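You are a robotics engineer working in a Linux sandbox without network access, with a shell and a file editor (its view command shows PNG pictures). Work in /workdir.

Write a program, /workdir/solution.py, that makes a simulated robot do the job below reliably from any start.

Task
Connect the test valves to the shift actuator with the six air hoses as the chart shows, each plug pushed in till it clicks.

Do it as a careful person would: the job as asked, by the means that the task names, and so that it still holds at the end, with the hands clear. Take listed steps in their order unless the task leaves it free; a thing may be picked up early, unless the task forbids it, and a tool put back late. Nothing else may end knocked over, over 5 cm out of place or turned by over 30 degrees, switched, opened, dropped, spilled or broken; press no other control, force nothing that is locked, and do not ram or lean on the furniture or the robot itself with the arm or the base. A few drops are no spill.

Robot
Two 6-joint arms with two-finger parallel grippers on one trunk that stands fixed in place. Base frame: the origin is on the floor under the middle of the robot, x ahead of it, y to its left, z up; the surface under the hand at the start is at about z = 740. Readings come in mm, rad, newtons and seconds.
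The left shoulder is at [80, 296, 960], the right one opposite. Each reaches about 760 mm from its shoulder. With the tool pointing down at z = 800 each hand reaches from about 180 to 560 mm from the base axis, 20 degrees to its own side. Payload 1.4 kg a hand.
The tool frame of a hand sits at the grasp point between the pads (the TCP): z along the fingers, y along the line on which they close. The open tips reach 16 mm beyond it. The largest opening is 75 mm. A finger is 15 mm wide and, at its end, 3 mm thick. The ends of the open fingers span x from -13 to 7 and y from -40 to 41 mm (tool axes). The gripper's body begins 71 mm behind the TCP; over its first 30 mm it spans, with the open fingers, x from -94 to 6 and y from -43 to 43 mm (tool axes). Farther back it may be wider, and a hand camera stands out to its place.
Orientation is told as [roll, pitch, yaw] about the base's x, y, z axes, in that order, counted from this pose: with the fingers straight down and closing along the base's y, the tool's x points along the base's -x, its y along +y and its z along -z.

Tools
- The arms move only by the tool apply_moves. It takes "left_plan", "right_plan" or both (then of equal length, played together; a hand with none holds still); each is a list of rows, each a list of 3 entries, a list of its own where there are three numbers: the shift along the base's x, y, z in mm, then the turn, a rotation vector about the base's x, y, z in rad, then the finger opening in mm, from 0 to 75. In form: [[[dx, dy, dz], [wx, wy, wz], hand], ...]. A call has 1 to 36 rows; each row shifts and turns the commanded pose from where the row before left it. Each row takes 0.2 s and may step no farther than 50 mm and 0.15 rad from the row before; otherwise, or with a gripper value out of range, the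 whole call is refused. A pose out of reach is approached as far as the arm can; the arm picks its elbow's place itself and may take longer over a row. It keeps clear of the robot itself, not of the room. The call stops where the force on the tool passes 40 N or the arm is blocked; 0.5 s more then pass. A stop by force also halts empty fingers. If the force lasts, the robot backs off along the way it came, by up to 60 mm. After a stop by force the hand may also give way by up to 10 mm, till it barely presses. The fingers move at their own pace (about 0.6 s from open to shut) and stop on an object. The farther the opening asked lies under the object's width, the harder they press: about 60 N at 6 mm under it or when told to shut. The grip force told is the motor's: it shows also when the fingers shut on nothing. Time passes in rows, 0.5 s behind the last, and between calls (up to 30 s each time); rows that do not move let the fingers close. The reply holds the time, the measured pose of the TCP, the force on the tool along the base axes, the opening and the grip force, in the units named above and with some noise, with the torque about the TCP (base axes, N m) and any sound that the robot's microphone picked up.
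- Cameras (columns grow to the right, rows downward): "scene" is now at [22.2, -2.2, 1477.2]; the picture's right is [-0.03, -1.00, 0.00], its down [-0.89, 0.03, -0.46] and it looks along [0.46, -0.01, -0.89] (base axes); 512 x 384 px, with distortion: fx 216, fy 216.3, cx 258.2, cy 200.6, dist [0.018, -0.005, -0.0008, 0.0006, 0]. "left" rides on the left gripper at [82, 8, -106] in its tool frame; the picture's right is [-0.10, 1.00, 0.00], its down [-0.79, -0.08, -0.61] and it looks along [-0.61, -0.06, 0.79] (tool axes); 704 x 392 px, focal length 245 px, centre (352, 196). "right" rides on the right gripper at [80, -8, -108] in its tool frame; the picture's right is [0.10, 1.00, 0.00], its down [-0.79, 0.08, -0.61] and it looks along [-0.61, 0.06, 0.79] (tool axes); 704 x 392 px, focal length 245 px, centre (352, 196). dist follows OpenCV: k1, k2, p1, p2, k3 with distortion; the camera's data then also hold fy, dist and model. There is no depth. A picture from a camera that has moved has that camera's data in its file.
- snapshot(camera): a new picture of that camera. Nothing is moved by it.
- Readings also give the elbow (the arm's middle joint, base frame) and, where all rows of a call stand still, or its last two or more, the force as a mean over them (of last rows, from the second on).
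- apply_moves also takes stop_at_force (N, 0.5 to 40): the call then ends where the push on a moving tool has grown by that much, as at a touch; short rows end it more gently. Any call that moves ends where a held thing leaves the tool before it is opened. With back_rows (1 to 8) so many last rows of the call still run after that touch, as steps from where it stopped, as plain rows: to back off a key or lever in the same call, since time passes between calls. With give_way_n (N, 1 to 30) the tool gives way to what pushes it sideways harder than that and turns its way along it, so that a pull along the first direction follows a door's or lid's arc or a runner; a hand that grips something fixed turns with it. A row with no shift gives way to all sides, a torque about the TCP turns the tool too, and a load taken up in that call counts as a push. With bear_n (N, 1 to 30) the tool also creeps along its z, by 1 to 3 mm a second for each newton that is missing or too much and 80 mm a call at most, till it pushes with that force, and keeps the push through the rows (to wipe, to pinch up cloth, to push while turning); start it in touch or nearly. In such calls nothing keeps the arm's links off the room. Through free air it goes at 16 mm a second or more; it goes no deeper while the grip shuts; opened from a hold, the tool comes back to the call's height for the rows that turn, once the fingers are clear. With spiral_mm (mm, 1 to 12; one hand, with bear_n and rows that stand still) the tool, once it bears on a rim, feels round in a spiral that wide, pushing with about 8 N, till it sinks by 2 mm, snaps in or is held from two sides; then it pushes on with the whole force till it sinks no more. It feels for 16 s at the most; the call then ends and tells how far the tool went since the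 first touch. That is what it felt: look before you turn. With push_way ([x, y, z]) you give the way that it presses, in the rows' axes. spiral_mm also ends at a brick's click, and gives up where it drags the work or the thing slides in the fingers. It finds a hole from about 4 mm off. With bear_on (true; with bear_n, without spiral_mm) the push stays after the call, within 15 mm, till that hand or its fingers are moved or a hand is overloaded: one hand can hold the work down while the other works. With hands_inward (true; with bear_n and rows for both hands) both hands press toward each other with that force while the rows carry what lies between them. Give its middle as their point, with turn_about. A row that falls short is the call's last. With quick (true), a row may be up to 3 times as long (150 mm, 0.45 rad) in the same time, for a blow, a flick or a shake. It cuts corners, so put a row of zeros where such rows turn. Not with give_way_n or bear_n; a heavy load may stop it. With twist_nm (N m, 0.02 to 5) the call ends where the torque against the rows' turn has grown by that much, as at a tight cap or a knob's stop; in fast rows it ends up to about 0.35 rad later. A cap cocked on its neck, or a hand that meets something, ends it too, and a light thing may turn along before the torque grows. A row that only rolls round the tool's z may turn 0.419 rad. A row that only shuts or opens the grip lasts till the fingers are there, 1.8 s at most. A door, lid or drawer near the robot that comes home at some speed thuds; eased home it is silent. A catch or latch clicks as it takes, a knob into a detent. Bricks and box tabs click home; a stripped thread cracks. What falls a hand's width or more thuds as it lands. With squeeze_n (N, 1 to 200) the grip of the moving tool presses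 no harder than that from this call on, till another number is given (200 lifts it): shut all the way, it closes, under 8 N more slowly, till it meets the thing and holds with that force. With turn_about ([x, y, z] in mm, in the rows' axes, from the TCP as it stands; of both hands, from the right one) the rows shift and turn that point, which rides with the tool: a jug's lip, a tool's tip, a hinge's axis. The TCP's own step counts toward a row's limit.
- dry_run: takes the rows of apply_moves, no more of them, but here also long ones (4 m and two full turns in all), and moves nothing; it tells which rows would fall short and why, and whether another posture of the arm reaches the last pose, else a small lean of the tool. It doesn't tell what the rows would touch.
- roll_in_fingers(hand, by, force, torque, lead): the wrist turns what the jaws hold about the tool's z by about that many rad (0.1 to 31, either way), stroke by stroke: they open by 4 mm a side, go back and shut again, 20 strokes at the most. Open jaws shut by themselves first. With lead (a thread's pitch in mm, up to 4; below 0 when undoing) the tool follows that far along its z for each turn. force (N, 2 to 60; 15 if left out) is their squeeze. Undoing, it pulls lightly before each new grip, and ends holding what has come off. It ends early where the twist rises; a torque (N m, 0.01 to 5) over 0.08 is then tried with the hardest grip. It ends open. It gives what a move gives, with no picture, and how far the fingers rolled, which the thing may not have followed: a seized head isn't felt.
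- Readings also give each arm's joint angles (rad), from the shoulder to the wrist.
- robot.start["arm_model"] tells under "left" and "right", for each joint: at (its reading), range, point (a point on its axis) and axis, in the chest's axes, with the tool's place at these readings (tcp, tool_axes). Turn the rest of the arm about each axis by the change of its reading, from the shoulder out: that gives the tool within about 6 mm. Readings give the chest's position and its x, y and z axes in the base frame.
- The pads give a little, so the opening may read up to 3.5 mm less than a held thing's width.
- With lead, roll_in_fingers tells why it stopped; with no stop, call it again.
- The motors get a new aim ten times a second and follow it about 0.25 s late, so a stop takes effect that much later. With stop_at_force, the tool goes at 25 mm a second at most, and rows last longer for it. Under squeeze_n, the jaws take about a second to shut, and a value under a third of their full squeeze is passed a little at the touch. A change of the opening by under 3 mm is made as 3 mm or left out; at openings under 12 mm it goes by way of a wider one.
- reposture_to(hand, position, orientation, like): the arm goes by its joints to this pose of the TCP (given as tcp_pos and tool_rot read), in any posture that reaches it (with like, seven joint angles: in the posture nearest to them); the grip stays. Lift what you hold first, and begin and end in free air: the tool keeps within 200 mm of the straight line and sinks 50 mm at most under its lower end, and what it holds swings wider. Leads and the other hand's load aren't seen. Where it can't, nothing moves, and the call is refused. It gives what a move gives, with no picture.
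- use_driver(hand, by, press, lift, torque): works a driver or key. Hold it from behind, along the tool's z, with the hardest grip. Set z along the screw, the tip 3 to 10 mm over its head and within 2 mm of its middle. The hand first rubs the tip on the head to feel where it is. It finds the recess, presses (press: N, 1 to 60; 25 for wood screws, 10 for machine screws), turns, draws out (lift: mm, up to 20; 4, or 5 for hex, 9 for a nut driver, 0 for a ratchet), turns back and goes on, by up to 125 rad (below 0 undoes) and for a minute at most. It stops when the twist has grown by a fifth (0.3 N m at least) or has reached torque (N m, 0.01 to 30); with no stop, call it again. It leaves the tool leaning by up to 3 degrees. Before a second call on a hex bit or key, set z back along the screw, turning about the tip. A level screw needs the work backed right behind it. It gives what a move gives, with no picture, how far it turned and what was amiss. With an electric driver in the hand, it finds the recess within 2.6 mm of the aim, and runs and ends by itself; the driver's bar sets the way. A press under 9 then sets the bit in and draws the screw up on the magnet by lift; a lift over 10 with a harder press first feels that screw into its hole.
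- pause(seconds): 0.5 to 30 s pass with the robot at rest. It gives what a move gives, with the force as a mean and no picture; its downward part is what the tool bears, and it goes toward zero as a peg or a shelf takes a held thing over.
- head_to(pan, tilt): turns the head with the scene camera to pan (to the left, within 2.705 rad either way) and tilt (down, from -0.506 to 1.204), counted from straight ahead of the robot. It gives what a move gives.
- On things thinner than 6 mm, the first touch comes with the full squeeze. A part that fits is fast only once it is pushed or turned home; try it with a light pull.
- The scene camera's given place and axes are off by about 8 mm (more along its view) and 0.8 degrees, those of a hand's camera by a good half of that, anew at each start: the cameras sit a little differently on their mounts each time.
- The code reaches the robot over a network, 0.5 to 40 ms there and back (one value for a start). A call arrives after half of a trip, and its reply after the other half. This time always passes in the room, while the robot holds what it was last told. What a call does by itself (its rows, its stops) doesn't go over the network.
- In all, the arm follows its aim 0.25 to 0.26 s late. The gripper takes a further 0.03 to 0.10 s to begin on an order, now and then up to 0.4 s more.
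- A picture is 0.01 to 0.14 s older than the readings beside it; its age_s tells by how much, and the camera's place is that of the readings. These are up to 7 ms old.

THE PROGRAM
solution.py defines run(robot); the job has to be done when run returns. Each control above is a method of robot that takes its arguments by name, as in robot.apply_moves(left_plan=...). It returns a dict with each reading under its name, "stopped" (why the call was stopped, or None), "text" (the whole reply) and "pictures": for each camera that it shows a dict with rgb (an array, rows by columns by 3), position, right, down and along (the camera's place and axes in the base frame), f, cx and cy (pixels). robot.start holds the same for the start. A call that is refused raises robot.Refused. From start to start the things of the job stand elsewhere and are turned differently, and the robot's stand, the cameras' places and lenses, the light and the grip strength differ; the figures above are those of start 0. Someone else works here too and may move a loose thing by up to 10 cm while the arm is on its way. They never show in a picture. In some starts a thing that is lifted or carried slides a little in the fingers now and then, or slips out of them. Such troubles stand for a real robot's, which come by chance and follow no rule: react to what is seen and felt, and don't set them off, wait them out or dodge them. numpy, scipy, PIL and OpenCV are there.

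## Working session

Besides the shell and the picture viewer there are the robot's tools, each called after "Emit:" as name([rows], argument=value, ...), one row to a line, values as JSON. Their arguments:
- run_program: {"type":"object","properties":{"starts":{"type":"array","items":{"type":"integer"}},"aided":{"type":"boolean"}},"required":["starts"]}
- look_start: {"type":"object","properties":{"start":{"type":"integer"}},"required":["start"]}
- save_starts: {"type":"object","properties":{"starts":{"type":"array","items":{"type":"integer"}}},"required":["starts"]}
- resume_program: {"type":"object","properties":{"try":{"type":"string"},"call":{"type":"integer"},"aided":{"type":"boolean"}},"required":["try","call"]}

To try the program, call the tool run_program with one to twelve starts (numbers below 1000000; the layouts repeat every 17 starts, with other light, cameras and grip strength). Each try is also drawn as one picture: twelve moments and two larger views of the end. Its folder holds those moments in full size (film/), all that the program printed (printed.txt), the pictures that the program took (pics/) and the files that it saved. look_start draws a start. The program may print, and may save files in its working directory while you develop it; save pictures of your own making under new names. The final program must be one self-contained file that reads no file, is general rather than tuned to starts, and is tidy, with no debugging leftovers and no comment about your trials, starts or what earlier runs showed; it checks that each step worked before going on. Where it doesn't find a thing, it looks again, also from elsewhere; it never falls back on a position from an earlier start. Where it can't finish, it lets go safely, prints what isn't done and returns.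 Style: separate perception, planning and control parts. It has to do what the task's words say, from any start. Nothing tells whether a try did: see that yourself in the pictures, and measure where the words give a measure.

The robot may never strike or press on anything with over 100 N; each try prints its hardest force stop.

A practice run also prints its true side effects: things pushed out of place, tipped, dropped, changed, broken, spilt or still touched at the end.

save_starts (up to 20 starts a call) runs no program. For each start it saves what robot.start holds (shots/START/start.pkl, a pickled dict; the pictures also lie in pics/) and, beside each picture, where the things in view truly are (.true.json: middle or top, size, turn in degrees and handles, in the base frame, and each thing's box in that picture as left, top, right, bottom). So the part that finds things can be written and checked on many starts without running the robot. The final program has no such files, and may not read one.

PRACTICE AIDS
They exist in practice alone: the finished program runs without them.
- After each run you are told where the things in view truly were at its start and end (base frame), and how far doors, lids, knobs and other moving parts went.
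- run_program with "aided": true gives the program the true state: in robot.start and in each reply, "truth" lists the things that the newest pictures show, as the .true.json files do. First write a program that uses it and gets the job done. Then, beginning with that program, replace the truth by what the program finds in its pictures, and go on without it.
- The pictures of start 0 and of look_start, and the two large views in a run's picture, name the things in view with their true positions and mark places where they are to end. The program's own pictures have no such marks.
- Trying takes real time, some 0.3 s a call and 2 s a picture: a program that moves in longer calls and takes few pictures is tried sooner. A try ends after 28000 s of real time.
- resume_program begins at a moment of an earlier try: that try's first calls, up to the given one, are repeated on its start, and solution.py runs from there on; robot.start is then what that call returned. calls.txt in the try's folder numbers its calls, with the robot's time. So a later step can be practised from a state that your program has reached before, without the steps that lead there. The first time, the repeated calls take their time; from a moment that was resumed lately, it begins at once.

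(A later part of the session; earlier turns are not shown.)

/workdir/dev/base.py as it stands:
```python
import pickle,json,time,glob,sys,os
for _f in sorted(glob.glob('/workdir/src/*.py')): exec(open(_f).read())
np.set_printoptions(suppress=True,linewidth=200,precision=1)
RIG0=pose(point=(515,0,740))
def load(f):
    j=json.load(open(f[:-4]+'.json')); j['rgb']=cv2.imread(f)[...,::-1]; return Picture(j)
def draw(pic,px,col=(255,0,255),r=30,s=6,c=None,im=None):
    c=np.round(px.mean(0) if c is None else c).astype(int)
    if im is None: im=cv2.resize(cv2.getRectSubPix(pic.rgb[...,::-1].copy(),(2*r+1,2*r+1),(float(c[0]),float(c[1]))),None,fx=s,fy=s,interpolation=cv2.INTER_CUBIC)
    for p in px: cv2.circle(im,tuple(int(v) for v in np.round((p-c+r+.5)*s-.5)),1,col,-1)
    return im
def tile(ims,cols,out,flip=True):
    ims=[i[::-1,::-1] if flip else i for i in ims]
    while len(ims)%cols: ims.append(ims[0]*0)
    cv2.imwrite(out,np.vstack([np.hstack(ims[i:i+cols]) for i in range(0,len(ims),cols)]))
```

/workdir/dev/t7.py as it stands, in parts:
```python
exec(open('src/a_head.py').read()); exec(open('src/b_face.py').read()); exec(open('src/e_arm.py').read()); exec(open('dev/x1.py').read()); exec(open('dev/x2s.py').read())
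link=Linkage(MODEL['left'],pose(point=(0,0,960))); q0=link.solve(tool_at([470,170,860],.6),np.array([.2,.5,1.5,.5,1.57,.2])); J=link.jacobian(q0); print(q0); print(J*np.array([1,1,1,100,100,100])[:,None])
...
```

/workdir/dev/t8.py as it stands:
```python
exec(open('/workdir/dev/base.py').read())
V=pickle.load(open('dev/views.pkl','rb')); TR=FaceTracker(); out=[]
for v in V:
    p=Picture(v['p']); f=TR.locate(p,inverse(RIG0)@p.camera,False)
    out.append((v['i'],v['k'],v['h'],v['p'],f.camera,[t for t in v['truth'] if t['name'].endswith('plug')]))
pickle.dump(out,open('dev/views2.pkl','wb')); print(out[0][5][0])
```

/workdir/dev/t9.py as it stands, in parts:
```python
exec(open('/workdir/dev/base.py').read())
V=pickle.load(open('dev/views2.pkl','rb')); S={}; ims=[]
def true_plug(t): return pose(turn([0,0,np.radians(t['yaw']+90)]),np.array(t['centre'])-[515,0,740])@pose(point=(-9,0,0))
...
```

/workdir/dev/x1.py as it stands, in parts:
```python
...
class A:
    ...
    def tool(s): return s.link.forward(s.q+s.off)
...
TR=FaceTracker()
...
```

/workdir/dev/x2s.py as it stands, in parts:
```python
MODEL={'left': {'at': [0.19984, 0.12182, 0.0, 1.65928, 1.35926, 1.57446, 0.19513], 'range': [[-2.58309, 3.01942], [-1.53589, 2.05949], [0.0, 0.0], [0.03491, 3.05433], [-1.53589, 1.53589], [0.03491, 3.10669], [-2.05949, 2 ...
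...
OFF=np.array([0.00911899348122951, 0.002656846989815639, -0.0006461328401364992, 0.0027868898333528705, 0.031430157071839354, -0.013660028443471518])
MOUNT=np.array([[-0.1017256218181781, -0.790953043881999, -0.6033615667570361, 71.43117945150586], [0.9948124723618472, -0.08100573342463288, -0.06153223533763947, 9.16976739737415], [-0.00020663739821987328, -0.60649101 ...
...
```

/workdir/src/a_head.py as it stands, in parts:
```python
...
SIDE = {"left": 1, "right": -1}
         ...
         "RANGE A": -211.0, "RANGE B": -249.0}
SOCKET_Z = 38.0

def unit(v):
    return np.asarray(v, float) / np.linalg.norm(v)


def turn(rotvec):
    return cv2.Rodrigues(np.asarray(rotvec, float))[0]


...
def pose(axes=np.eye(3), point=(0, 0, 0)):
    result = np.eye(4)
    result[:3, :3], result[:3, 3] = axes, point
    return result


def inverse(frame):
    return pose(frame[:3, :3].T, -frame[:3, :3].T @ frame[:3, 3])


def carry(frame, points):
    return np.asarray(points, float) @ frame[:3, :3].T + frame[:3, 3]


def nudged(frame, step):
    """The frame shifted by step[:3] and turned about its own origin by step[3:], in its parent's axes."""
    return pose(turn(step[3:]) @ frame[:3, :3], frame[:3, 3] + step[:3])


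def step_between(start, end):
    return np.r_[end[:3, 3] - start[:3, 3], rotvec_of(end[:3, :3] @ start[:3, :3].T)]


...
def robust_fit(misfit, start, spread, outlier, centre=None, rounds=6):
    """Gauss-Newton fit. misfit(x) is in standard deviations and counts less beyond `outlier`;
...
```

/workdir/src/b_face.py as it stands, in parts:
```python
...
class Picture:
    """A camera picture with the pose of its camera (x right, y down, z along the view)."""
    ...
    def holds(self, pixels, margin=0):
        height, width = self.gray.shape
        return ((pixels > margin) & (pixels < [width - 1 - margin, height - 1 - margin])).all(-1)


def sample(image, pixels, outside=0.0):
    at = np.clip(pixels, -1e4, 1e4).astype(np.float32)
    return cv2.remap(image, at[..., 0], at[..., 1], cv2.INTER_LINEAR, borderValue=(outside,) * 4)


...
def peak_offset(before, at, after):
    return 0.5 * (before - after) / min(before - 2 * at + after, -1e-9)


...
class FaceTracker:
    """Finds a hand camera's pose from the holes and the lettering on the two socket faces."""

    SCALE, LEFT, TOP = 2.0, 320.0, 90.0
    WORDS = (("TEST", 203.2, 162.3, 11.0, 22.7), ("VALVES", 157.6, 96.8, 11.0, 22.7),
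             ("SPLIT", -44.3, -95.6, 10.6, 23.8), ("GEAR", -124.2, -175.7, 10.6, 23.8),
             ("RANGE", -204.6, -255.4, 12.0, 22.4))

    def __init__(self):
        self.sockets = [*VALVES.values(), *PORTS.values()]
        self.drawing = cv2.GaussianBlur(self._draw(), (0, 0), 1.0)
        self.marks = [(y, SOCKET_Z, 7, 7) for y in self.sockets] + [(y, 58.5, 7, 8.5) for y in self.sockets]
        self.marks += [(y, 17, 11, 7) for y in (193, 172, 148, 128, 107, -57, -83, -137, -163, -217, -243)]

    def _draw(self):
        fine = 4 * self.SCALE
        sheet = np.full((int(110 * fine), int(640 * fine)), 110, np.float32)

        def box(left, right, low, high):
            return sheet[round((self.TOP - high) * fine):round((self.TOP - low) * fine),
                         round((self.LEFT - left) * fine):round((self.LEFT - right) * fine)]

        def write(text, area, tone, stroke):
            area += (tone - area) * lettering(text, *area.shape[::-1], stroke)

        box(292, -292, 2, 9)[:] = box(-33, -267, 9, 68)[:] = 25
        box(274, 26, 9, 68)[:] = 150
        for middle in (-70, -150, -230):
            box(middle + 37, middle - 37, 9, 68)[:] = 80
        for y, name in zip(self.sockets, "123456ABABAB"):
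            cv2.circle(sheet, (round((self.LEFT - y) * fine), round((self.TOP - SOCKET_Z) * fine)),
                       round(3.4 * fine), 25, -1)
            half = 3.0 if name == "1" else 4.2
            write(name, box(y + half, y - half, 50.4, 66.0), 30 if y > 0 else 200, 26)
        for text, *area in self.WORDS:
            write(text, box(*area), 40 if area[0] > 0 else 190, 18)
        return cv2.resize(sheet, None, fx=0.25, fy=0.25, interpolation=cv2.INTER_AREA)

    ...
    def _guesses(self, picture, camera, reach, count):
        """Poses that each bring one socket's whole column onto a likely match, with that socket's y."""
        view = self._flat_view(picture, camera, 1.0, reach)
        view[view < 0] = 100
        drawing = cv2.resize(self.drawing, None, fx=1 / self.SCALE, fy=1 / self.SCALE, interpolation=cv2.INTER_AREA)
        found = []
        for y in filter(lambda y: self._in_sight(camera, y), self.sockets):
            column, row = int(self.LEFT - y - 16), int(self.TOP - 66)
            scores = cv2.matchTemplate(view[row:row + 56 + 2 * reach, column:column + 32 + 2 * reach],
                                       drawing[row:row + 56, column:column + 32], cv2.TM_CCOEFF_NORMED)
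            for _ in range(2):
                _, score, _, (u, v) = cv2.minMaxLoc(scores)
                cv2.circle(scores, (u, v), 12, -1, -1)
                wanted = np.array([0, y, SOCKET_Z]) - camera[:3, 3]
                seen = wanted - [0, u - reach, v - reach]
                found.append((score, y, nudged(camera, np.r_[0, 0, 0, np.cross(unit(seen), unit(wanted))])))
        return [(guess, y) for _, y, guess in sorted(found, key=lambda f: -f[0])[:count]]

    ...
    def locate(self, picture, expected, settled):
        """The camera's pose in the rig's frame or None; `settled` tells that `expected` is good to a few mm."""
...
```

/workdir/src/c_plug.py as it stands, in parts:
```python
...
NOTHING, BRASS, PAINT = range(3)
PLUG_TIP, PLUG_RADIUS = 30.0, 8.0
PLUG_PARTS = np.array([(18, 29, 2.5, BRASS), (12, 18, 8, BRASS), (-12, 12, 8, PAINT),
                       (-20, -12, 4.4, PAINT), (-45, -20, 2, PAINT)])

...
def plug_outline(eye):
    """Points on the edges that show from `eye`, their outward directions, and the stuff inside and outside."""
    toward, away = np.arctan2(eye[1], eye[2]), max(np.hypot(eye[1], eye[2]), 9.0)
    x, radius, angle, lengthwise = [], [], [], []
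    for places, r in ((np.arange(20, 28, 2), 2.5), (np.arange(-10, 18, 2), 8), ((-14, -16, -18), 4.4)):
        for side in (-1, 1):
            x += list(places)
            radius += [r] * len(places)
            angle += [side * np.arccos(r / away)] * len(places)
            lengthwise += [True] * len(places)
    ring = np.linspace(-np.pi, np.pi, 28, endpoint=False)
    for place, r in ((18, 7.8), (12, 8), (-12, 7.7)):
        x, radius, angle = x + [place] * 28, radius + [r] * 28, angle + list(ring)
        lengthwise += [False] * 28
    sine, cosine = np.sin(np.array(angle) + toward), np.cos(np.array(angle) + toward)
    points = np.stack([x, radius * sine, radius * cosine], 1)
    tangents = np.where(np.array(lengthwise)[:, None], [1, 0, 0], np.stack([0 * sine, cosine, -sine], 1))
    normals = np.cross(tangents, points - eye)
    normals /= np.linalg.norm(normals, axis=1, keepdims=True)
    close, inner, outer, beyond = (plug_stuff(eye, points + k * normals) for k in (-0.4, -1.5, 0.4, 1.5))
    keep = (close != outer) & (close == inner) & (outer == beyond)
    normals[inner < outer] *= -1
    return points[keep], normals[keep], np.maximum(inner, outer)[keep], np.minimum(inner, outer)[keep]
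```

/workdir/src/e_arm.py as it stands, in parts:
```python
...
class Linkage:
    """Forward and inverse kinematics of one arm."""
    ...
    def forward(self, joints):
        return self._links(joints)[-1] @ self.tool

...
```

View /workdir/v/m.png

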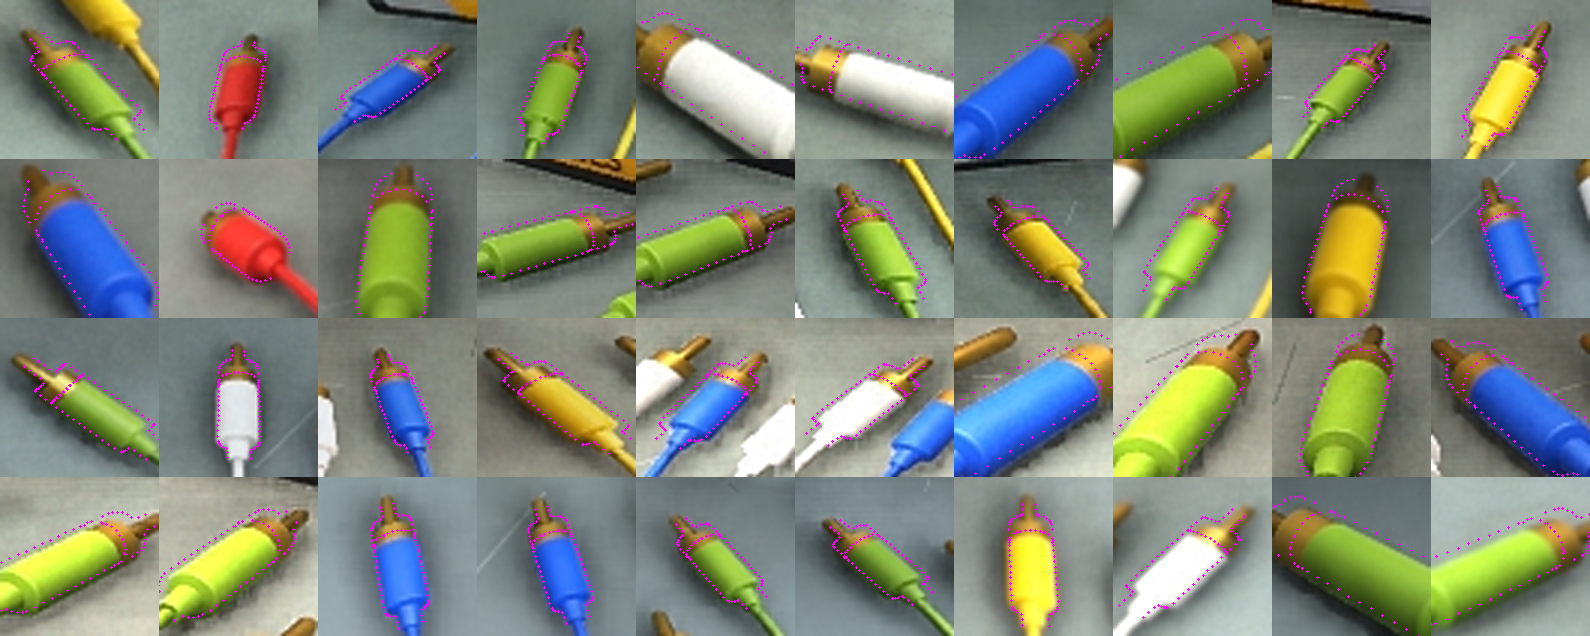

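```bash
cd /workdir; cat >> src/c_plug.py <<'EOF'


HUES = {"red": (2, 8), "orange": (25, 7), "brass": (41, 7), "yellow": (53, 6), "green": (78, 10), "blue": (220, 15)}
COLOURS = ("blue", "green", "red", "yellow", "white", "orange")


class PlugSight:
    """Finds plugs in one picture. `camera` is the camera's pose in the frame that the plugs are given in."""

    def __init__(self, picture, camera):
        self.picture, self.camera = picture, camera
        self.rgb = picture.rgb.astype(np.float32)
        hue, saturation, value = cv2.split(cv2.cvtColor(self.rgb / 255, cv2.COLOR_RGB2HSV))
        vivid = np.clip((saturation - 0.25) / 0.25, 0, 1) * np.clip((value - 0.1) / 0.1, 0, 1)
        self.maps = {name: vivid * np.exp(-0.5 * (((hue - middle + 180) % 360 - 180) / width) ** 4)
                     for name, (middle, width) in HUES.items()}
        pale = value[:len(value) // 2][(saturation < 0.25)[:len(value) // 2]]
        table = np.median(pale) if len(pale) else 1.0
        self.maps["white"] = (1 - vivid) * np.clip((value - table) / min(0.35 * table, 1.02 - table), 0, 1)

    def _outline(self, plug):
        """The outline's points, pixels, outward pixel steps for one mm, and the stuff inside and outside."""
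        camera = inverse(plug) @ self.camera
        points, normals, inner, outer = plug_outline(camera[:3, 3])
        pixels = self.picture.pixels(points, camera)
        return points, pixels, self.picture.pixels(points + normals, camera) - pixels, inner, outer

    def _contrast(self, colour, inside, outside, inner, outer):
        """How well the colours at these pixels, a row for each point of the outline, match the plug's."""
        paint, brass = (sample(self.maps[name], inside) - sample(self.maps[name], outside) for name in (colour, "brass"))
        return np.where((inner == BRASS)[:, None], brass, np.where((outer == BRASS)[:, None], (paint - brass) / 2, paint))

    def slide(self, colour, plug, reach):
        """The best match of the outline within `reach` mm across the view: its score and the plug's pose."""
        _, pixels, out, inner, outer = self._outline(plug)
        depth = carry(inverse(self.camera), plug[:3, 3])[2]
        if depth < 40:
            return -1.0, plug
        steps = np.arange(-reach, reach + 0.1, 1.5 if reach > 3 else 1.0)
        shifts = np.stack(np.meshgrid(steps, steps), -1).reshape(-1, 2)
        spots = pixels[:, None] + shifts * self.picture.focal / depth
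        scores = self._contrast(colour, spots - 1.8 * out[:, None], spots + 1.8 * out[:, None], inner, outer).mean(0)
        return scores.max(), nudged(plug, np.r_[self.camera[:3, :2] @ shifts[scores.argmax()], 0, 0, 0])

    def fit(self, colour, plug, expected, spread):
        """Draws the outline onto the edges. `spread` bounds the step from `expected`, in the plug's axes."""
        for search in (3.0, 2.0, 1.5):
            points, pixels, out, inner, outer = self._outline(plug)
            across = out / np.linalg.norm(out, axis=1, keepdims=True)
            steps = np.arange(-search - 1, search + 1.1, 0.5)
            spots = pixels[:, None] + steps[:, None] * across[:, None]
            shades = sample(self.rgb, spots)
            slopes = np.linalg.norm(shades[:, 2:] - shades[:, :-2], axis=-1)
            fitting = self._contrast(colour, spots - 1.5 * across[:, None], spots + 1.5 * across[:, None], inner, outer)
            best = (slopes * (0.3 + np.maximum(fitting[:, 1:-1], 0)))[:, 1:-1].argmax(1) + 1
            around = np.take_along_axis(slopes, best[:, None] + [-1, 0, 1], 1)
            offsets = steps[best + 1] + 0.5 * np.clip([peak_offset(*three) for three in around], -1, 1)
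            noise = (0.25 + 6 / (around[:, 1] + 0.1)) * search / 1.5
            edges = pixels + offsets[:, None] * across

            def misfit(step):
                moved = self.picture.pixels(points, inverse(expected @ nudged(np.eye(4), step)) @ self.camera)
                return ((moved - edges) * across).sum(1) / noise

            step, _ = robust_fit(misfit, step_between(np.eye(4), inverse(expected) @ plug), spread, 1.5, np.zeros(6), 3)
            plug = expected @ nudged(np.eye(4), step)
        return self.slide(colour, plug, 0)[0], plug
EOF
cat > dev/t10.py <<'EOF'
exec(open('/workdir/dev/base.py').read())
V=pickle.load(open('dev/views2.pkl','rb')); E=[]; ims=[]; t0=time.time()
def true_plug(t): return pose(turn([0,0,np.radians(t['yaw']+90)]),np.array(t['centre'])-[515,0,740])@pose(point=(-9,0,0))
for i,k,h,pd,cam,T in V:
    p=Picture(pd); S=PlugSight(p,cam)
    for t in T:
        P=true_plug(t); col=t['name'].split()[0]; px=S._outline(P)[1]
        if not p.holds(px).all(): continue
        sc,Q=S.slide(col,P,6); sc2,Q=S.fit(col,Q,Q,[10,10,10,.001,.02,.2])
        if sc2>.4: E.append(np.r_[step_between(P,Q)*[1,1,1,57,57,57],np.linalg.norm(P[:3,3]-cam[:3,3]),COLOURS.index(col),sc2,i,SIDE[h],(Q[:3,3]-P[:3,3])@unit(P[:3,3]-cam[:3,3])])
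        if len(ims)<40 and np.random.rand()<.2: ims.append(draw(p,S._outline(Q)[1],r=26,s=3))
tile(ims,10,'v/m.png'); E=np.array(E); print(len(E),time.time()-t0)
for c in range(5): e=E[(E[:,7]==c)&(E[:,6]<250)]; print(COLOURS[c],len(e),np.median(e,0),e.std(0)[:6])
for c in range(12): e=E[(E[:,9]==c)&(E[:,6]<250)]; print(c,len(e),np.median(e,0),e.std(0)[:6])
EOF
python dev/t10.py
```

```text
360 18.799896955490112
blue 14 [  2.5  -2.2  -5.5   0.1   2.8  -1.2 221.2   0.    0.9   8.    1.    6.2] [1.3 3.7 2.3 0.4 1.5 1.4]
green 13 [  4.5   1.1  -7.5   0.1   1.1   0.7 237.1   1.    0.9   4.   -1.    8.7] [2.6 4.5 2.6 0.1 1.  1.5]
red 4 [  3.8   0.3  -6.2   0.1   2.1  -0.3 211.8   2.    1.    4.5   1.    7.2] [3.5 1.6 2.4 0.3 0.9 0.5]
yellow 19 [  1.6   1.2  -4.5   0.1   2.1   0.5 225.5   3.    0.5   7.   -1.    4.1] [2.8 3.1 2.8 0.3 1.2 1.4]
white 7 [  4.5   1.6  -9.3  -0.    1.4   0.6 235.5   4.    0.9  10.   -1.   11.9] [3.2 6.2 3.1 0.2 1.5 1.7]
0 3 [  2.9  -0.4  -5.8   0.3   3.1  -1.  223.2   0.    0.9   0.    1.    6.8] [1.  1.5 0.4 0.3 0.4 0.7]
1 7 [  4.4   1.   -7.5   0.2   2.3   0.4 215.5   1.    0.9   1.    1.    8.6] [1.9 3.9 1.9 0.1 1.1 1.8]
2 6 [  2.   -0.8  -4.9   0.1   2.3   0.4 221.8   3.    0.6   2.    0.    4.9] [2.1 5.2 3.5 0.1 1.5 1.5]
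3 1 [  4.5  -6.2  -9.3   0.3   1.9  -2.3 231.1   4.    0.8   3.    1.   11.9] [0. 0. 0. 0. 0. 0.]
4 3 [  3.6   4.8  -7.5  -0.    0.3   1.2 245.6   1.    0.8   4.   -1.    9.3] [0.7 1.5 0.4 0.1 0.9 0.4]
5 2 [  4.   -6.8  -9.2  -0.   -0.1  -0.6 247.6   0.5   0.9   5.    1.   12. ] [1.7 0.3 1.  0.  0.3 0.4]
6 4 [  2.2   1.3  -4.9   0.3   2.    1.3 230.5   3.    0.5   6.   -1.    5.1] [3.8 2.2 3.5 0.2 0.7 1.4]
7 7 [  2.7   1.2  -5.5  -0.1   2.7   0.6 223.8   3.    0.8   7.   -1.    6.2] [3.9 4.1 3.5 0.4 1.5 1.2]
8 7 [  1.6   1.2  -4.4   0.1   2.3   0.5 220.7   3.    0.8   8.    1.    4.3] [2.3 1.8 2.  0.5 1.  1.5]
9 5 [  2.8  -0.5  -5.2   0.    1.2  -0.7 220.9   1.    0.9   9.    1.    5.7] [3.3 4.  3.2 0.1 1.1 1.2]
10 9 [  2.2  -1.5  -5.7  -0.    1.5  -0.7 214.4   3.    0.9  10.    1.    6. ] [1.8 3.2 1.7 0.3 1.1 1.8]
11 3 [  7.6   9.9 -11.7  -0.   -0.6  -0.1 244.6   3.    0.9  11.   -1.   17. ] [3.5 6.2 3.3 0.1 0.3 0.5]
```

View /workdir/v/m.png

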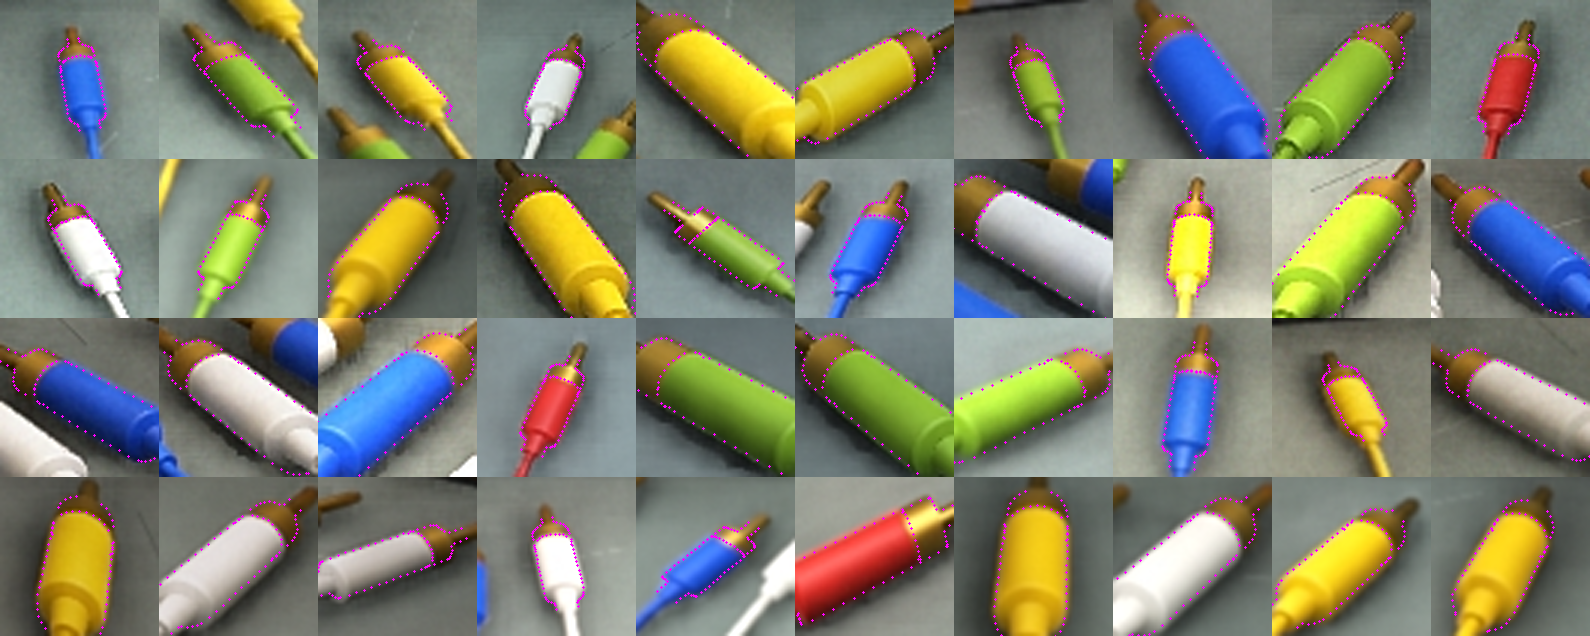

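```bash
cd /workdir; cat > dev/t11.py <<'EOF'
exec(open('/workdir/dev/base.py').read())
V=pickle.load(open('dev/views2.pkl','rb')); E=[]; ims=[]; t0=time.time()
def true_plug(t): return pose(turn([0,0,np.radians(t['yaw']+90)]),np.array(t['centre'])-[515,0,740])@pose(point=(-9,0,0))
np.random.seed(1)
for i,k,h,pd,cam,T in V:
    cam=cam.copy(); cam[2,3]+=2
    p=Picture(pd); S=PlugSight(p,cam)
    for t in T:
        P=true_plug(t); col=t['name'].split()[0]; px=S._outline(P)[1]
        if not p.holds(px).all() or np.ptp(px,axis=0).max()<35: continue
        sc,Q=S.slide(col,P,6); Q=nudged(Q,np.r_[(Q[:3,3]-cam[:3,3])*((8-cam[2,3])/(Q[2,3]-cam[2,3])-1),0,0,0]); sc2,Q=S.fit(col,Q,Q,[10,10,.01,.001,.001,.2])
        if sc2>.4: E.append(np.r_[step_between(P,Q)*[1,1,1,57,57,57],np.linalg.norm(P[:3,3]-cam[:3,3]),COLOURS.index(col),sc2,i,SIDE[h],(Q[:3,3]-P[:3,3])@unit(P[:3,3]-cam[:3,3])])
        if len(ims)<12 and np.random.rand()<.2: ims.append(draw(p,S._outline(Q)[1],r=38,s=5))
tile(ims,4,'v/m.png'); E=np.array(E); print(len(E),time.time()-t0)
for c in range(5): e=E[(E[:,7]==c)&(E[:,6]<350)]; print(COLOURS[c],len(e),np.median(e,0),e.std(0)[:6])
for c in range(12): e=E[(E[:,9]==c)&(E[:,6]<350)]; print(c,len(e),np.median(e,0),e.std(0)[:6])
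EOF
python dev/t11.py
```

```text
243 15.682857275009155
blue 38 [ -1.5  -0.1  -0.    0.    0.   -0.1 268.1   0.    0.9   5.5   1.   -0.9] [0.3 0.5 0.  0.  0.  0.9]
green 38 [ -1.8  -0.2  -0.    0.    0.    0.3 290.7   1.    0.8   4.5  -1.   -1. ] [0.4 0.7 0.  0.  0.  1. ]
red 16 [ -1.4   0.2  -0.    0.    0.    0.4 299.5   2.    0.8   5.5   1.   -0.6] [0.4 0.7 0.  0.  0.  1.1]
yellow 44 [ -1.8  -0.2  -0.    0.    0.    0.2 264.8   3.    0.6   6.   -1.   -1. ] [0.3 0.6 0.  0.  0.  0.8]
white 41 [ -1.8  -0.2  -0.    0.    0.   -0.  286.8   4.    0.6   6.    1.   -0.8] [0.4 0.6 0.  0.  0.  0.8]
0 15 [ -1.6  -0.   -0.    0.    0.    0.2 273.4   2.    0.8   0.    1.   -1. ] [0.3 0.5 0.  0.  0.  0.9]
1 17 [ -1.8   0.4  -0.    0.    0.   -0.1 259.7   1.    0.8   1.    1.   -1. ] [0.5 0.4 0.  0.  0.  0.8]
2 18 [ -1.9  -0.4  -0.    0.    0.    0.1 275.9   3.    0.7   2.    0.   -1. ] [0.4 0.4 0.  0.  0.  0.8]
3 10 [ -1.5  -0.2  -0.    0.    0.   -0.6 308.    3.    0.8   3.    1.   -0.5] [0.4 0.9 0.  0.  0.  0.7]
4 15 [ -1.5  -0.3  -0.   -0.   -0.    0.4 294.    2.    0.7   4.   -1.   -0.8] [0.4 0.6 0.  0.  0.  0.5]
5 12 [ -1.8   0.1  -0.    0.    0.   -0.2 293.4   1.    0.8   5.    1.   -0.9] [0.4 0.7 0.  0.  0.  0.8]
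6 16 [ -1.8  -0.3  -0.    0.    0.    0.5 294.9   3.    0.6   6.    0.   -0.7] [0.4 0.5 0.  0.  0.  0.9]
7 17 [ -1.6   0.3  -0.   -0.    0.    0.4 261.3   2.    0.7   7.   -1.   -1. ] [0.3 0.6 0.  0.  0.  1.2]
8 17 [ -1.7   0.5  -0.    0.    0.    0.2 262.1   3.    0.7   8.    1.   -0.7] [0.5 0.7 0.  0.  0.  0.8]
9 11 [ -1.7  -0.3  -0.    0.    0.    0.  287.3   1.    0.8   9.    1.   -0.9] [0.3 0.7 0.  0.  0.  1.1]
10 16 [ -1.7  -0.2  -0.    0.    0.   -0.  244.4   3.    0.7  10.    1.   -1. ] [0.3 0.6 0.  0.  0.  0.9]
11 13 [ -1.5  -0.2  -0.    0.    0.    0.1 299.6   2.    0.7  11.    1.   -0.8] [0.3 0.5 0.  0.  0.  0.7]
```

View /workdir/v/m.png

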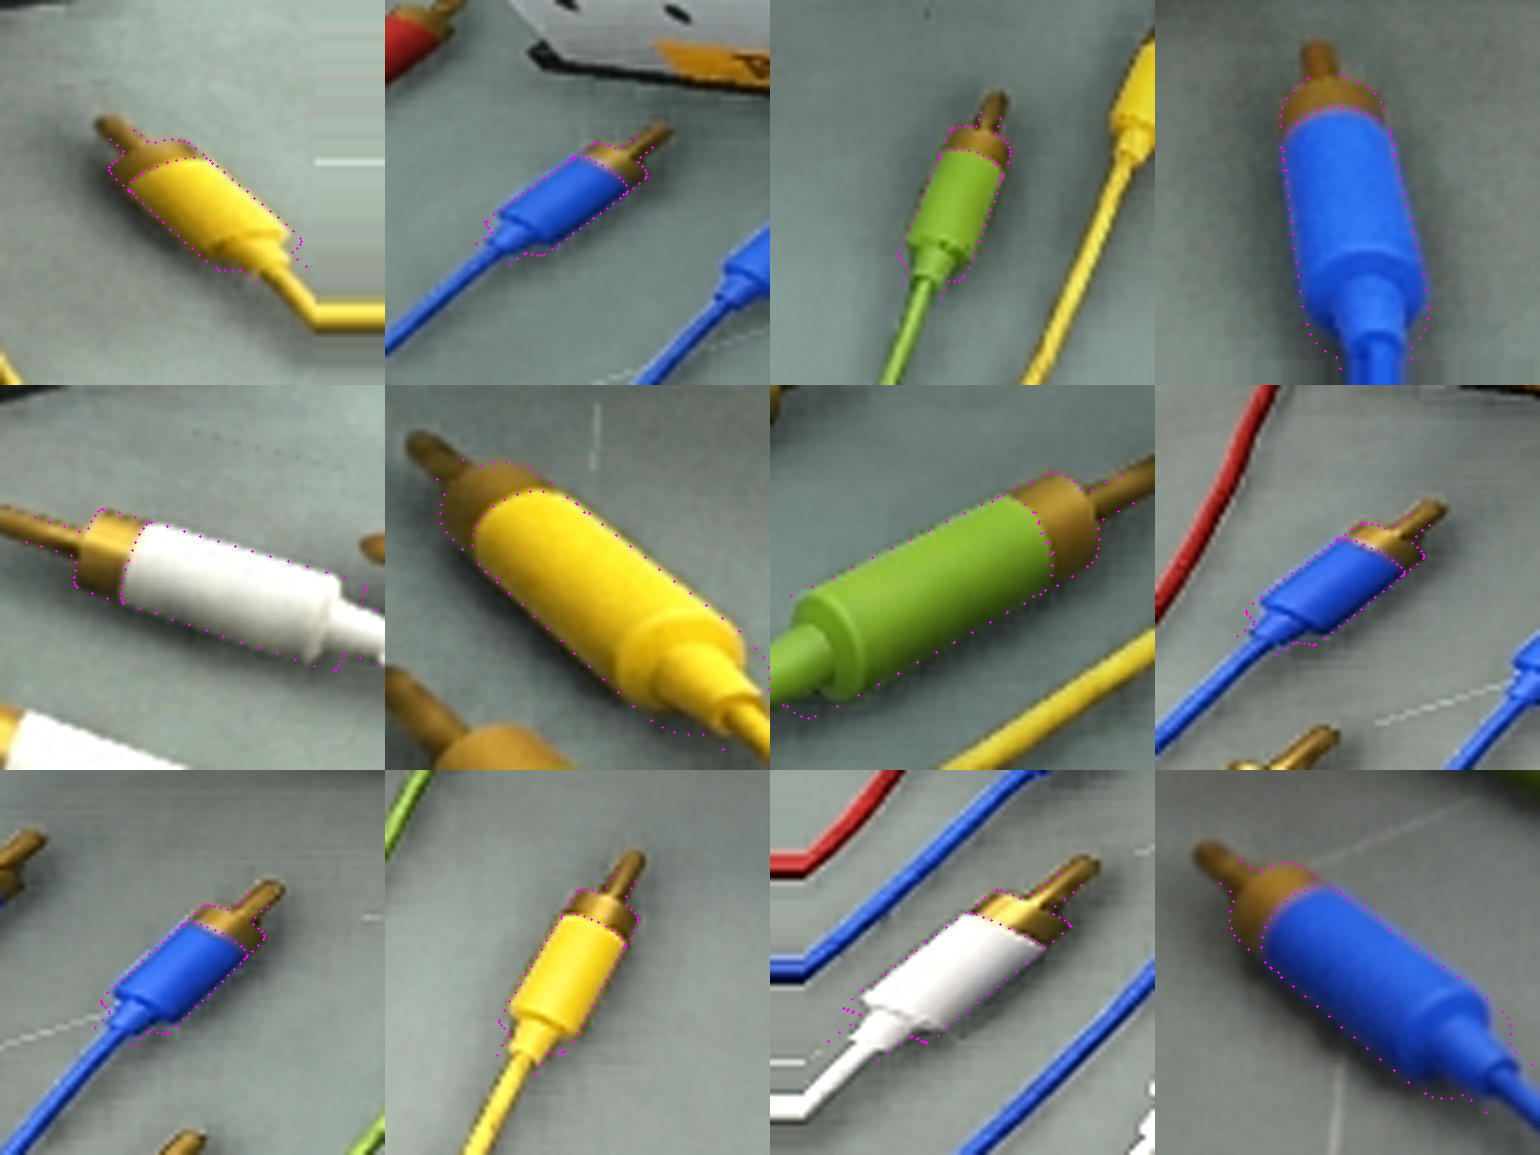

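```bash
cd /workdir; python - <<'EOF'
s=open('src/c_plug.py').read()
s=s.replace("PLUG_TIP, PLUG_RADIUS = 30.0, 8.0","PLUG_TIP, PLUG_RADIUS, STEM = 31.0, 8.0, 14.0")
s=s.replace("""[(18, 29, 2.5, BRASS), (12, 18, 8, BRASS), (-12, 12, 8, PAINT),
                       (-20, -12, 4.4, PAINT), (-45, -20, 2, PAINT)]""","""[(17, 30, 2.5, BRASS), (11, 17, 8, BRASS), (-11, 11, 8, PAINT),
                       (-19, -11, 4.2, PAINT), (-45, -19, 2, PAINT)]""")
s=s.replace("((np.arange(20, 28, 2), 2.5), (np.arange(-10, 18, 2), 8), ((-14, -16, -18), 4.4))","((np.arange(19, 29, 2), 2.5), (np.arange(-9, 17, 2), 8), ((-14, -16), 4.2))")
s=s.replace("((18, 7.8), (12, 8), (-12, 7.7))","((17, 8), (11, 8), (-11, 8))")
open('src/c_plug.py','w').write(s)
s=open('src/a_head.py').read().replace("SOCKET_Z = 38.0","SOCKET_Z = 40.0"); open('src/a_head.py','w').write(s)
s=open('src/b_face.py').read()
s=s.replace("320.0, 90.0","320.0, 92.0").replace("11.0, 22.7","13.0, 24.7").replace("10.6, 23.8","12.6, 25.8").replace("12.0, 22.4","14.0, 24.4").replace("(y, 58.5,","(y, 60.5,").replace("(y, 17, 11, 7)","(y, 19, 11, 7)")
s=s.replace("2, 9)[:] = box(-33, -267, 9, 68)","4, 11)[:] = box(-33, -267, 11, 70)").replace("26, 9, 68)","26, 11, 70)").replace("- 37, 9, 68)","- 37, 11, 70)").replace("50.4, 66.0","52.4, 68.0").replace("int(self.TOP - 66)","int(self.TOP - 68)")
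open('src/b_face.py','w').write(s)
EOF
python dev/t8.py; cat > dev/t12.py <<'EOF'
exec(open('/workdir/dev/base.py').read())
V=pickle.load(open('dev/views2.pkl','rb')); E=[]; G={}
def true_plug(t): return pose(turn([0,0,np.radians(t['yaw']+90)]),np.array(t['centre'])-[515,0,740])@pose(point=(-10,0,0))
for i,k,h,pd,cam,T in V:
    p=Picture(pd); S=PlugSight(p,cam)
    for t in T:
        P=true_plug(t); col=t['name'].split()[0]; px=S._outline(P)[1]
        if not p.holds(px).all() or np.ptp(px,axis=0).max()<35: continue
        sc,Q=S.slide(col,P,6); Q=nudged(Q,np.r_[(Q[:3,3]-cam[:3,3])*((8-cam[2,3])/(Q[2,3]-cam[2,3])-1),0,0,0]); sc2,Q=S.fit(col,Q,Q,[10,10,.01,.001,.001,.2])
        if sc2<.4: continue
        Q2=S.fit(col,Q,Q,[10,10,10,.001,.001,.2])[1]
        E.append(np.r_[step_between(P,Q)[:2],(Q2[:3,3]-Q[:3,3])@unit(P[:3,3]-cam[:3,3])/np.linalg.norm(P[:3,3]-cam[:3,3])*100,COLOURS.index(col),sc2,i,Q[1,3]-cam[1,3],cam[2,3],cam[0,3]])
        pts,px,out,a,b=S._outline(Q); n=np.linalg.norm(out,axis=1); st=np.arange(-2.5,2.6,.25); sh=sample(S.rgb,px[:,None]+st[:,None]*(out/n[:,None])[:,None]); sl=np.linalg.norm(sh[:,4:]-sh[:,:-4],axis=-1); o=st[2:-2][sl.argmax(1)]/n
        for q,d,w in zip(pts,o,sl.max(1)):
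            key={17:'front',11:'ring',-11:'back'}.get(q[0]) if abs(np.hypot(*q[1:])-8)<.01 else 'stem' if q[0]>0 else 'boot'
            if w>20: G.setdefault(key or ('collar' if q[0]>11 else 'side'),[]).append((d,COLOURS.index(col)))
E=np.array(E); np.set_printoptions(precision=2)
for k,v in G.items(): v=np.array(v); print(k,len(v),np.array([np.median(v[v[:,1]==c,0]) for c in range(5)]))
for c in range(5): e=E[E[:,3]==c]; print(COLOURS[c],len(e),np.median(e,0),e.std(0)[:3])
print([round(np.median(E[E[:,5]==c,2]),1) for c in range(12)])
print(np.linalg.lstsq(np.c_[E[:,6]/100,np.ones(len(E))],E[:,1],rcond=None)[0])
EOF
python dev/t12.py
```

```text
{'name': 'blue hose plug', 'centre': [475.0, 220.0, 748.0], 'size': [16.0, 16.0, 42.0], 'yaw': -95.0, 'tilt': 90, 'foot_top_z': [740.0, 756.0]}
stem 1562 [ 0.09  0.   -0.21  0.2   0.  ]
side 4591 [ 0.    0.   -0.25  0.    0.  ]
ring 3851 [ 0.   0.  -0.2  0.   0. ]
collar 623 [-0.39 -0.25 -0.26 -0.4  -0.54]
boot 695 [-0.55 -0.68 -0.49 -0.44 -0.33]
front 2726 [-0.19 -0.14 -0.2  -0.21 -0.18]
back 2469 [-0.75 -0.83 -0.77 -0.79 -0.73]
blue 50 [   0.53   -0.2     2.99    0.      0.89    5.5    11.34  163.42 -202.81] [0.31 0.78 1.14]
green 59 [   0.17   -0.14    3.13    1.      0.87    4.     94.99  164.16 -200.2 ] [0.36 0.66 1.76]
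red 22 [   0.58    0.05    4.04    2.      0.9     6.5   138.28  162.31 -197.81] [0.51 0.71 0.88]
yellow 52 [   0.31   -0.03    2.78    3.      0.64    6.    -19.34  160.53 -198.7 ] [0.38 0.54 1.34]
white 55 [   0.42   -0.24    2.94    4.      0.68    6.    -92.46  162.28 -201.07] [0.35 0.61 1.02]
[np.float64(2.9), np.float64(3.0), np.float64(2.8), np.float64(3.5), np.float64(3.2), np.float64(2.7), np.float64(3.8), np.float64(2.8), np.float64(3.0), np.float64(3.0), np.float64(3.0), np.float64(3.6)]
[-0.17 -0.17]
```

```bash
cd /workdir; python - <<'EOF'
s=open('src/c_plug.py').read()
s=s.replace("""[(17, 30, 2.5, BRASS), (11, 17, 8, BRASS), (-11, 11, 8, PAINT),
                       (-19, -11, 4.2, PAINT), (-45, -19, 2, PAINT)]""","""[(17, 30, 2.5, BRASS), (11, 17, 7.8, BRASS), (-10.3, 11, 7.8, PAINT),
                       (-18, -10.3, 3.8, PAINT), (-45, -18, 2, PAINT)]""")
s=s.replace("(np.arange(-9, 17, 2), 8), ((-14, -16), 4.2))","(np.arange(-9, 17, 2), 7.85), ((-14, -16), 3.7))")
s=s.replace("((17, 8), (11, 8), (-11, 8))","((17, 7.65), (11, 7.9), (-10.3, 7.6))")
open('src/c_plug.py','w').write(s)
EOF
python dev/t12.py; cat > dev/t13.py <<'EOF'
exec(open('/workdir/dev/base.py').read()); exec(open('dev/x2s.py').read()); TR=FaceTracker()
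st,log=pickle.load(open('runs/008_start0/log.pkl','rb')); ims=[]
link=Linkage(MODEL['left'],pose(point=(0,0,960))); np.set_printoptions(precision=2)
for l in log:
    if l[0]!='snap': continue
    p=Picture(l[2]['pictures']['left']); tool=inverse(RIG0)@link.forward(l[3]+OFF); f=TR.locate(p,tool@MOUNT,True); tool=f.camera@inverse(MOUNT)
    S=PlugSight(p,f.camera); G=pose(np.eye(3),tool[:3,3]+[1,0,-13]); sc,Q=S.slide('blue',G,6); s2,Q=S.fit('blue',Q,Q,[5,5,5,.001,.1,.1]); s2,Q=S.fit('blue',Q,Q,[5,5,5,.001,.1,.1])
    t=[t for t in l[2]['truth'] if t['name']=='blue hose plug' and t['centre'][1]>200][0]
    print(f.marks,'%.2f %.2f'%(sc,s2),'tip',carry(Q,[31,0,0]),'centre',carry(Q,[10,0,0])+[515,0,740],t['centre'],t['tilt'],Q[:3,0]*57,'in tool',(inverse(tool)@Q)[:3,3],(inverse(tool)@Q)[:3,0]*57)
    ims.append(draw(p,S._outline(Q)[1],r=32,s=5))
tile(ims[::2],3,'v/m.png')
EOF
python dev/t13.py
```

```text
stem 10824 [0. 0. 0. 0. 0.]
boot 5556 [ 0.    0.   -0.14  0.    0.  ]
blue 50 [   0.56   -0.18   -0.21    0.      0.9     6.     11.32  163.42 -202.81] [0.31 0.82 1.05]
green 60 [   0.24   -0.18    0.31    1.      0.92    4.     94.78  164.29 -200.41] [0.35 0.59 1.64]
red 21 [   0.62    0.06    1.02    2.      0.91    6.    149.66  162.43 -199.04] [0.33 0.66 1.17]
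yellow 52 [   0.4    -0.11   -0.27    3.      0.65    6.    -19.35  160.53 -198.53] [0.37 0.49 1.26]
white 55 [   0.35   -0.32   -0.25    4.      0.74    6.    -92.5   162.28 -201.07] [0.29 0.58 1.01]
[np.float64(-0.2), np.float64(-0.2), np.float64(-0.1), np.float64(0.5), np.float64(-0.3), np.float64(-0.3), np.float64(0.6), np.float64(0.4), np.float64(-0.5), np.float64(-0.1), np.float64(-0.2), np.float64(0.7)]
[-0.14 -0.19]
15 0.86 0.85 tip [-14.24 245.94  40.21] centre [479.82 246.91 781.48] [483.0, 247.0, 780.0] 90 [56.84 -2.62 -3.45] in tool [ 9.53 -0.69  9.55] [-47.97  -2.71  30.67]
15 0.88 0.84 tip [ -9.75 250.23  37.73] centre [484.3  250.9  778.99] [487.0, 251.0, 777.0] 90 [56.87 -1.81 -3.42] in tool [ 9.45 -0.65  9.85] [-48.28  -1.98  30.24]
13 0.90 0.84 tip [ -7.76 250.86  40.32] centre [486.29 251.34 781.6 ] [489.0, 251.0, 780.0] 90 [56.88 -1.3  -3.48] in tool [ 9.36 -0.67 10.02] [-48.29  -1.79  30.23]
14 0.83 0.84 tip [ -6.99 251.24  37.26] centre [487.08 251.68 778.86] [490.0, 251.0, 777.0] 89 [56.82 -1.18 -4.34] in tool [ 9.42 -0.65  9.87] [-48.06  -1.85  30.59]
13 0.84 0.84 tip [ -1.71 250.6   43.13] centre [492.3  250.82 783.44] [495.0, 251.0, 782.0] 90 [56.99 -0.59 -0.85] in tool [ 9.13 -0.83 11.19] [-49.75  -1.44  27.79]
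13 0.83 0.86 tip [ -0.86 250.02  40.98] centre [493.16 250.06 781.96] [496.0, 250.0, 780.0] 89 [56.94 -0.13 -2.64] in tool [ 9.22 -0.75 10.74] [-49.25  -1.08  28.68]
13 0.86 0.87 tip [ -0.43 249.9   40.85] centre [493.65 250.06 782.68] [496.0, 250.0, 781.0] 87 [56.78 -0.43 -4.96] in tool [ 9.06 -0.78 10.74] [-49.13  -1.15  28.88]
13 0.86 0.86 tip [  1.65 249.78  40.93] centre [495.69 249.93 782.31] [498.0, 250.0, 781.0] 87 [56.87 -0.42 -3.76] in tool [ 8.84 -0.81 11.46] [-49.62  -1.3   28.03]
13 0.86 0.86 tip [  2.54 249.83  41.2 ] centre [496.58 249.9  782.43] [499.0, 250.0, 781.0] 87 [56.9  -0.19 -3.35] in tool [ 9.03 -0.81 11.14] [-49.66  -1.12  27.95]
14 0.85 0.85 tip [  5.98 249.55  41.43] centre [500.   249.87 782.26] [502.0, 250.0, 781.0] 88 [56.95 -0.84 -2.28] in tool [ 8.82 -0.83 11.25] [-49.76  -1.86  27.75]
14 0.85 0.85 tip [  6.87 249.42  41.09] centre [500.89 249.78 781.97] [503.0, 250.0, 781.0] 88 [56.94 -0.97 -2.4 ] in tool [ 8.65 -0.87 11.6 ] [-49.67  -2.    27.89]
14 0.84 0.85 tip [  7.28 249.67  41.26] centre [501.3 249.9 782. ] [503.0, 250.0, 781.0] 88 [56.96 -0.64 -2.  ] in tool [ 8.67 -0.84 11.61] [-49.83  -1.69  27.62]
```

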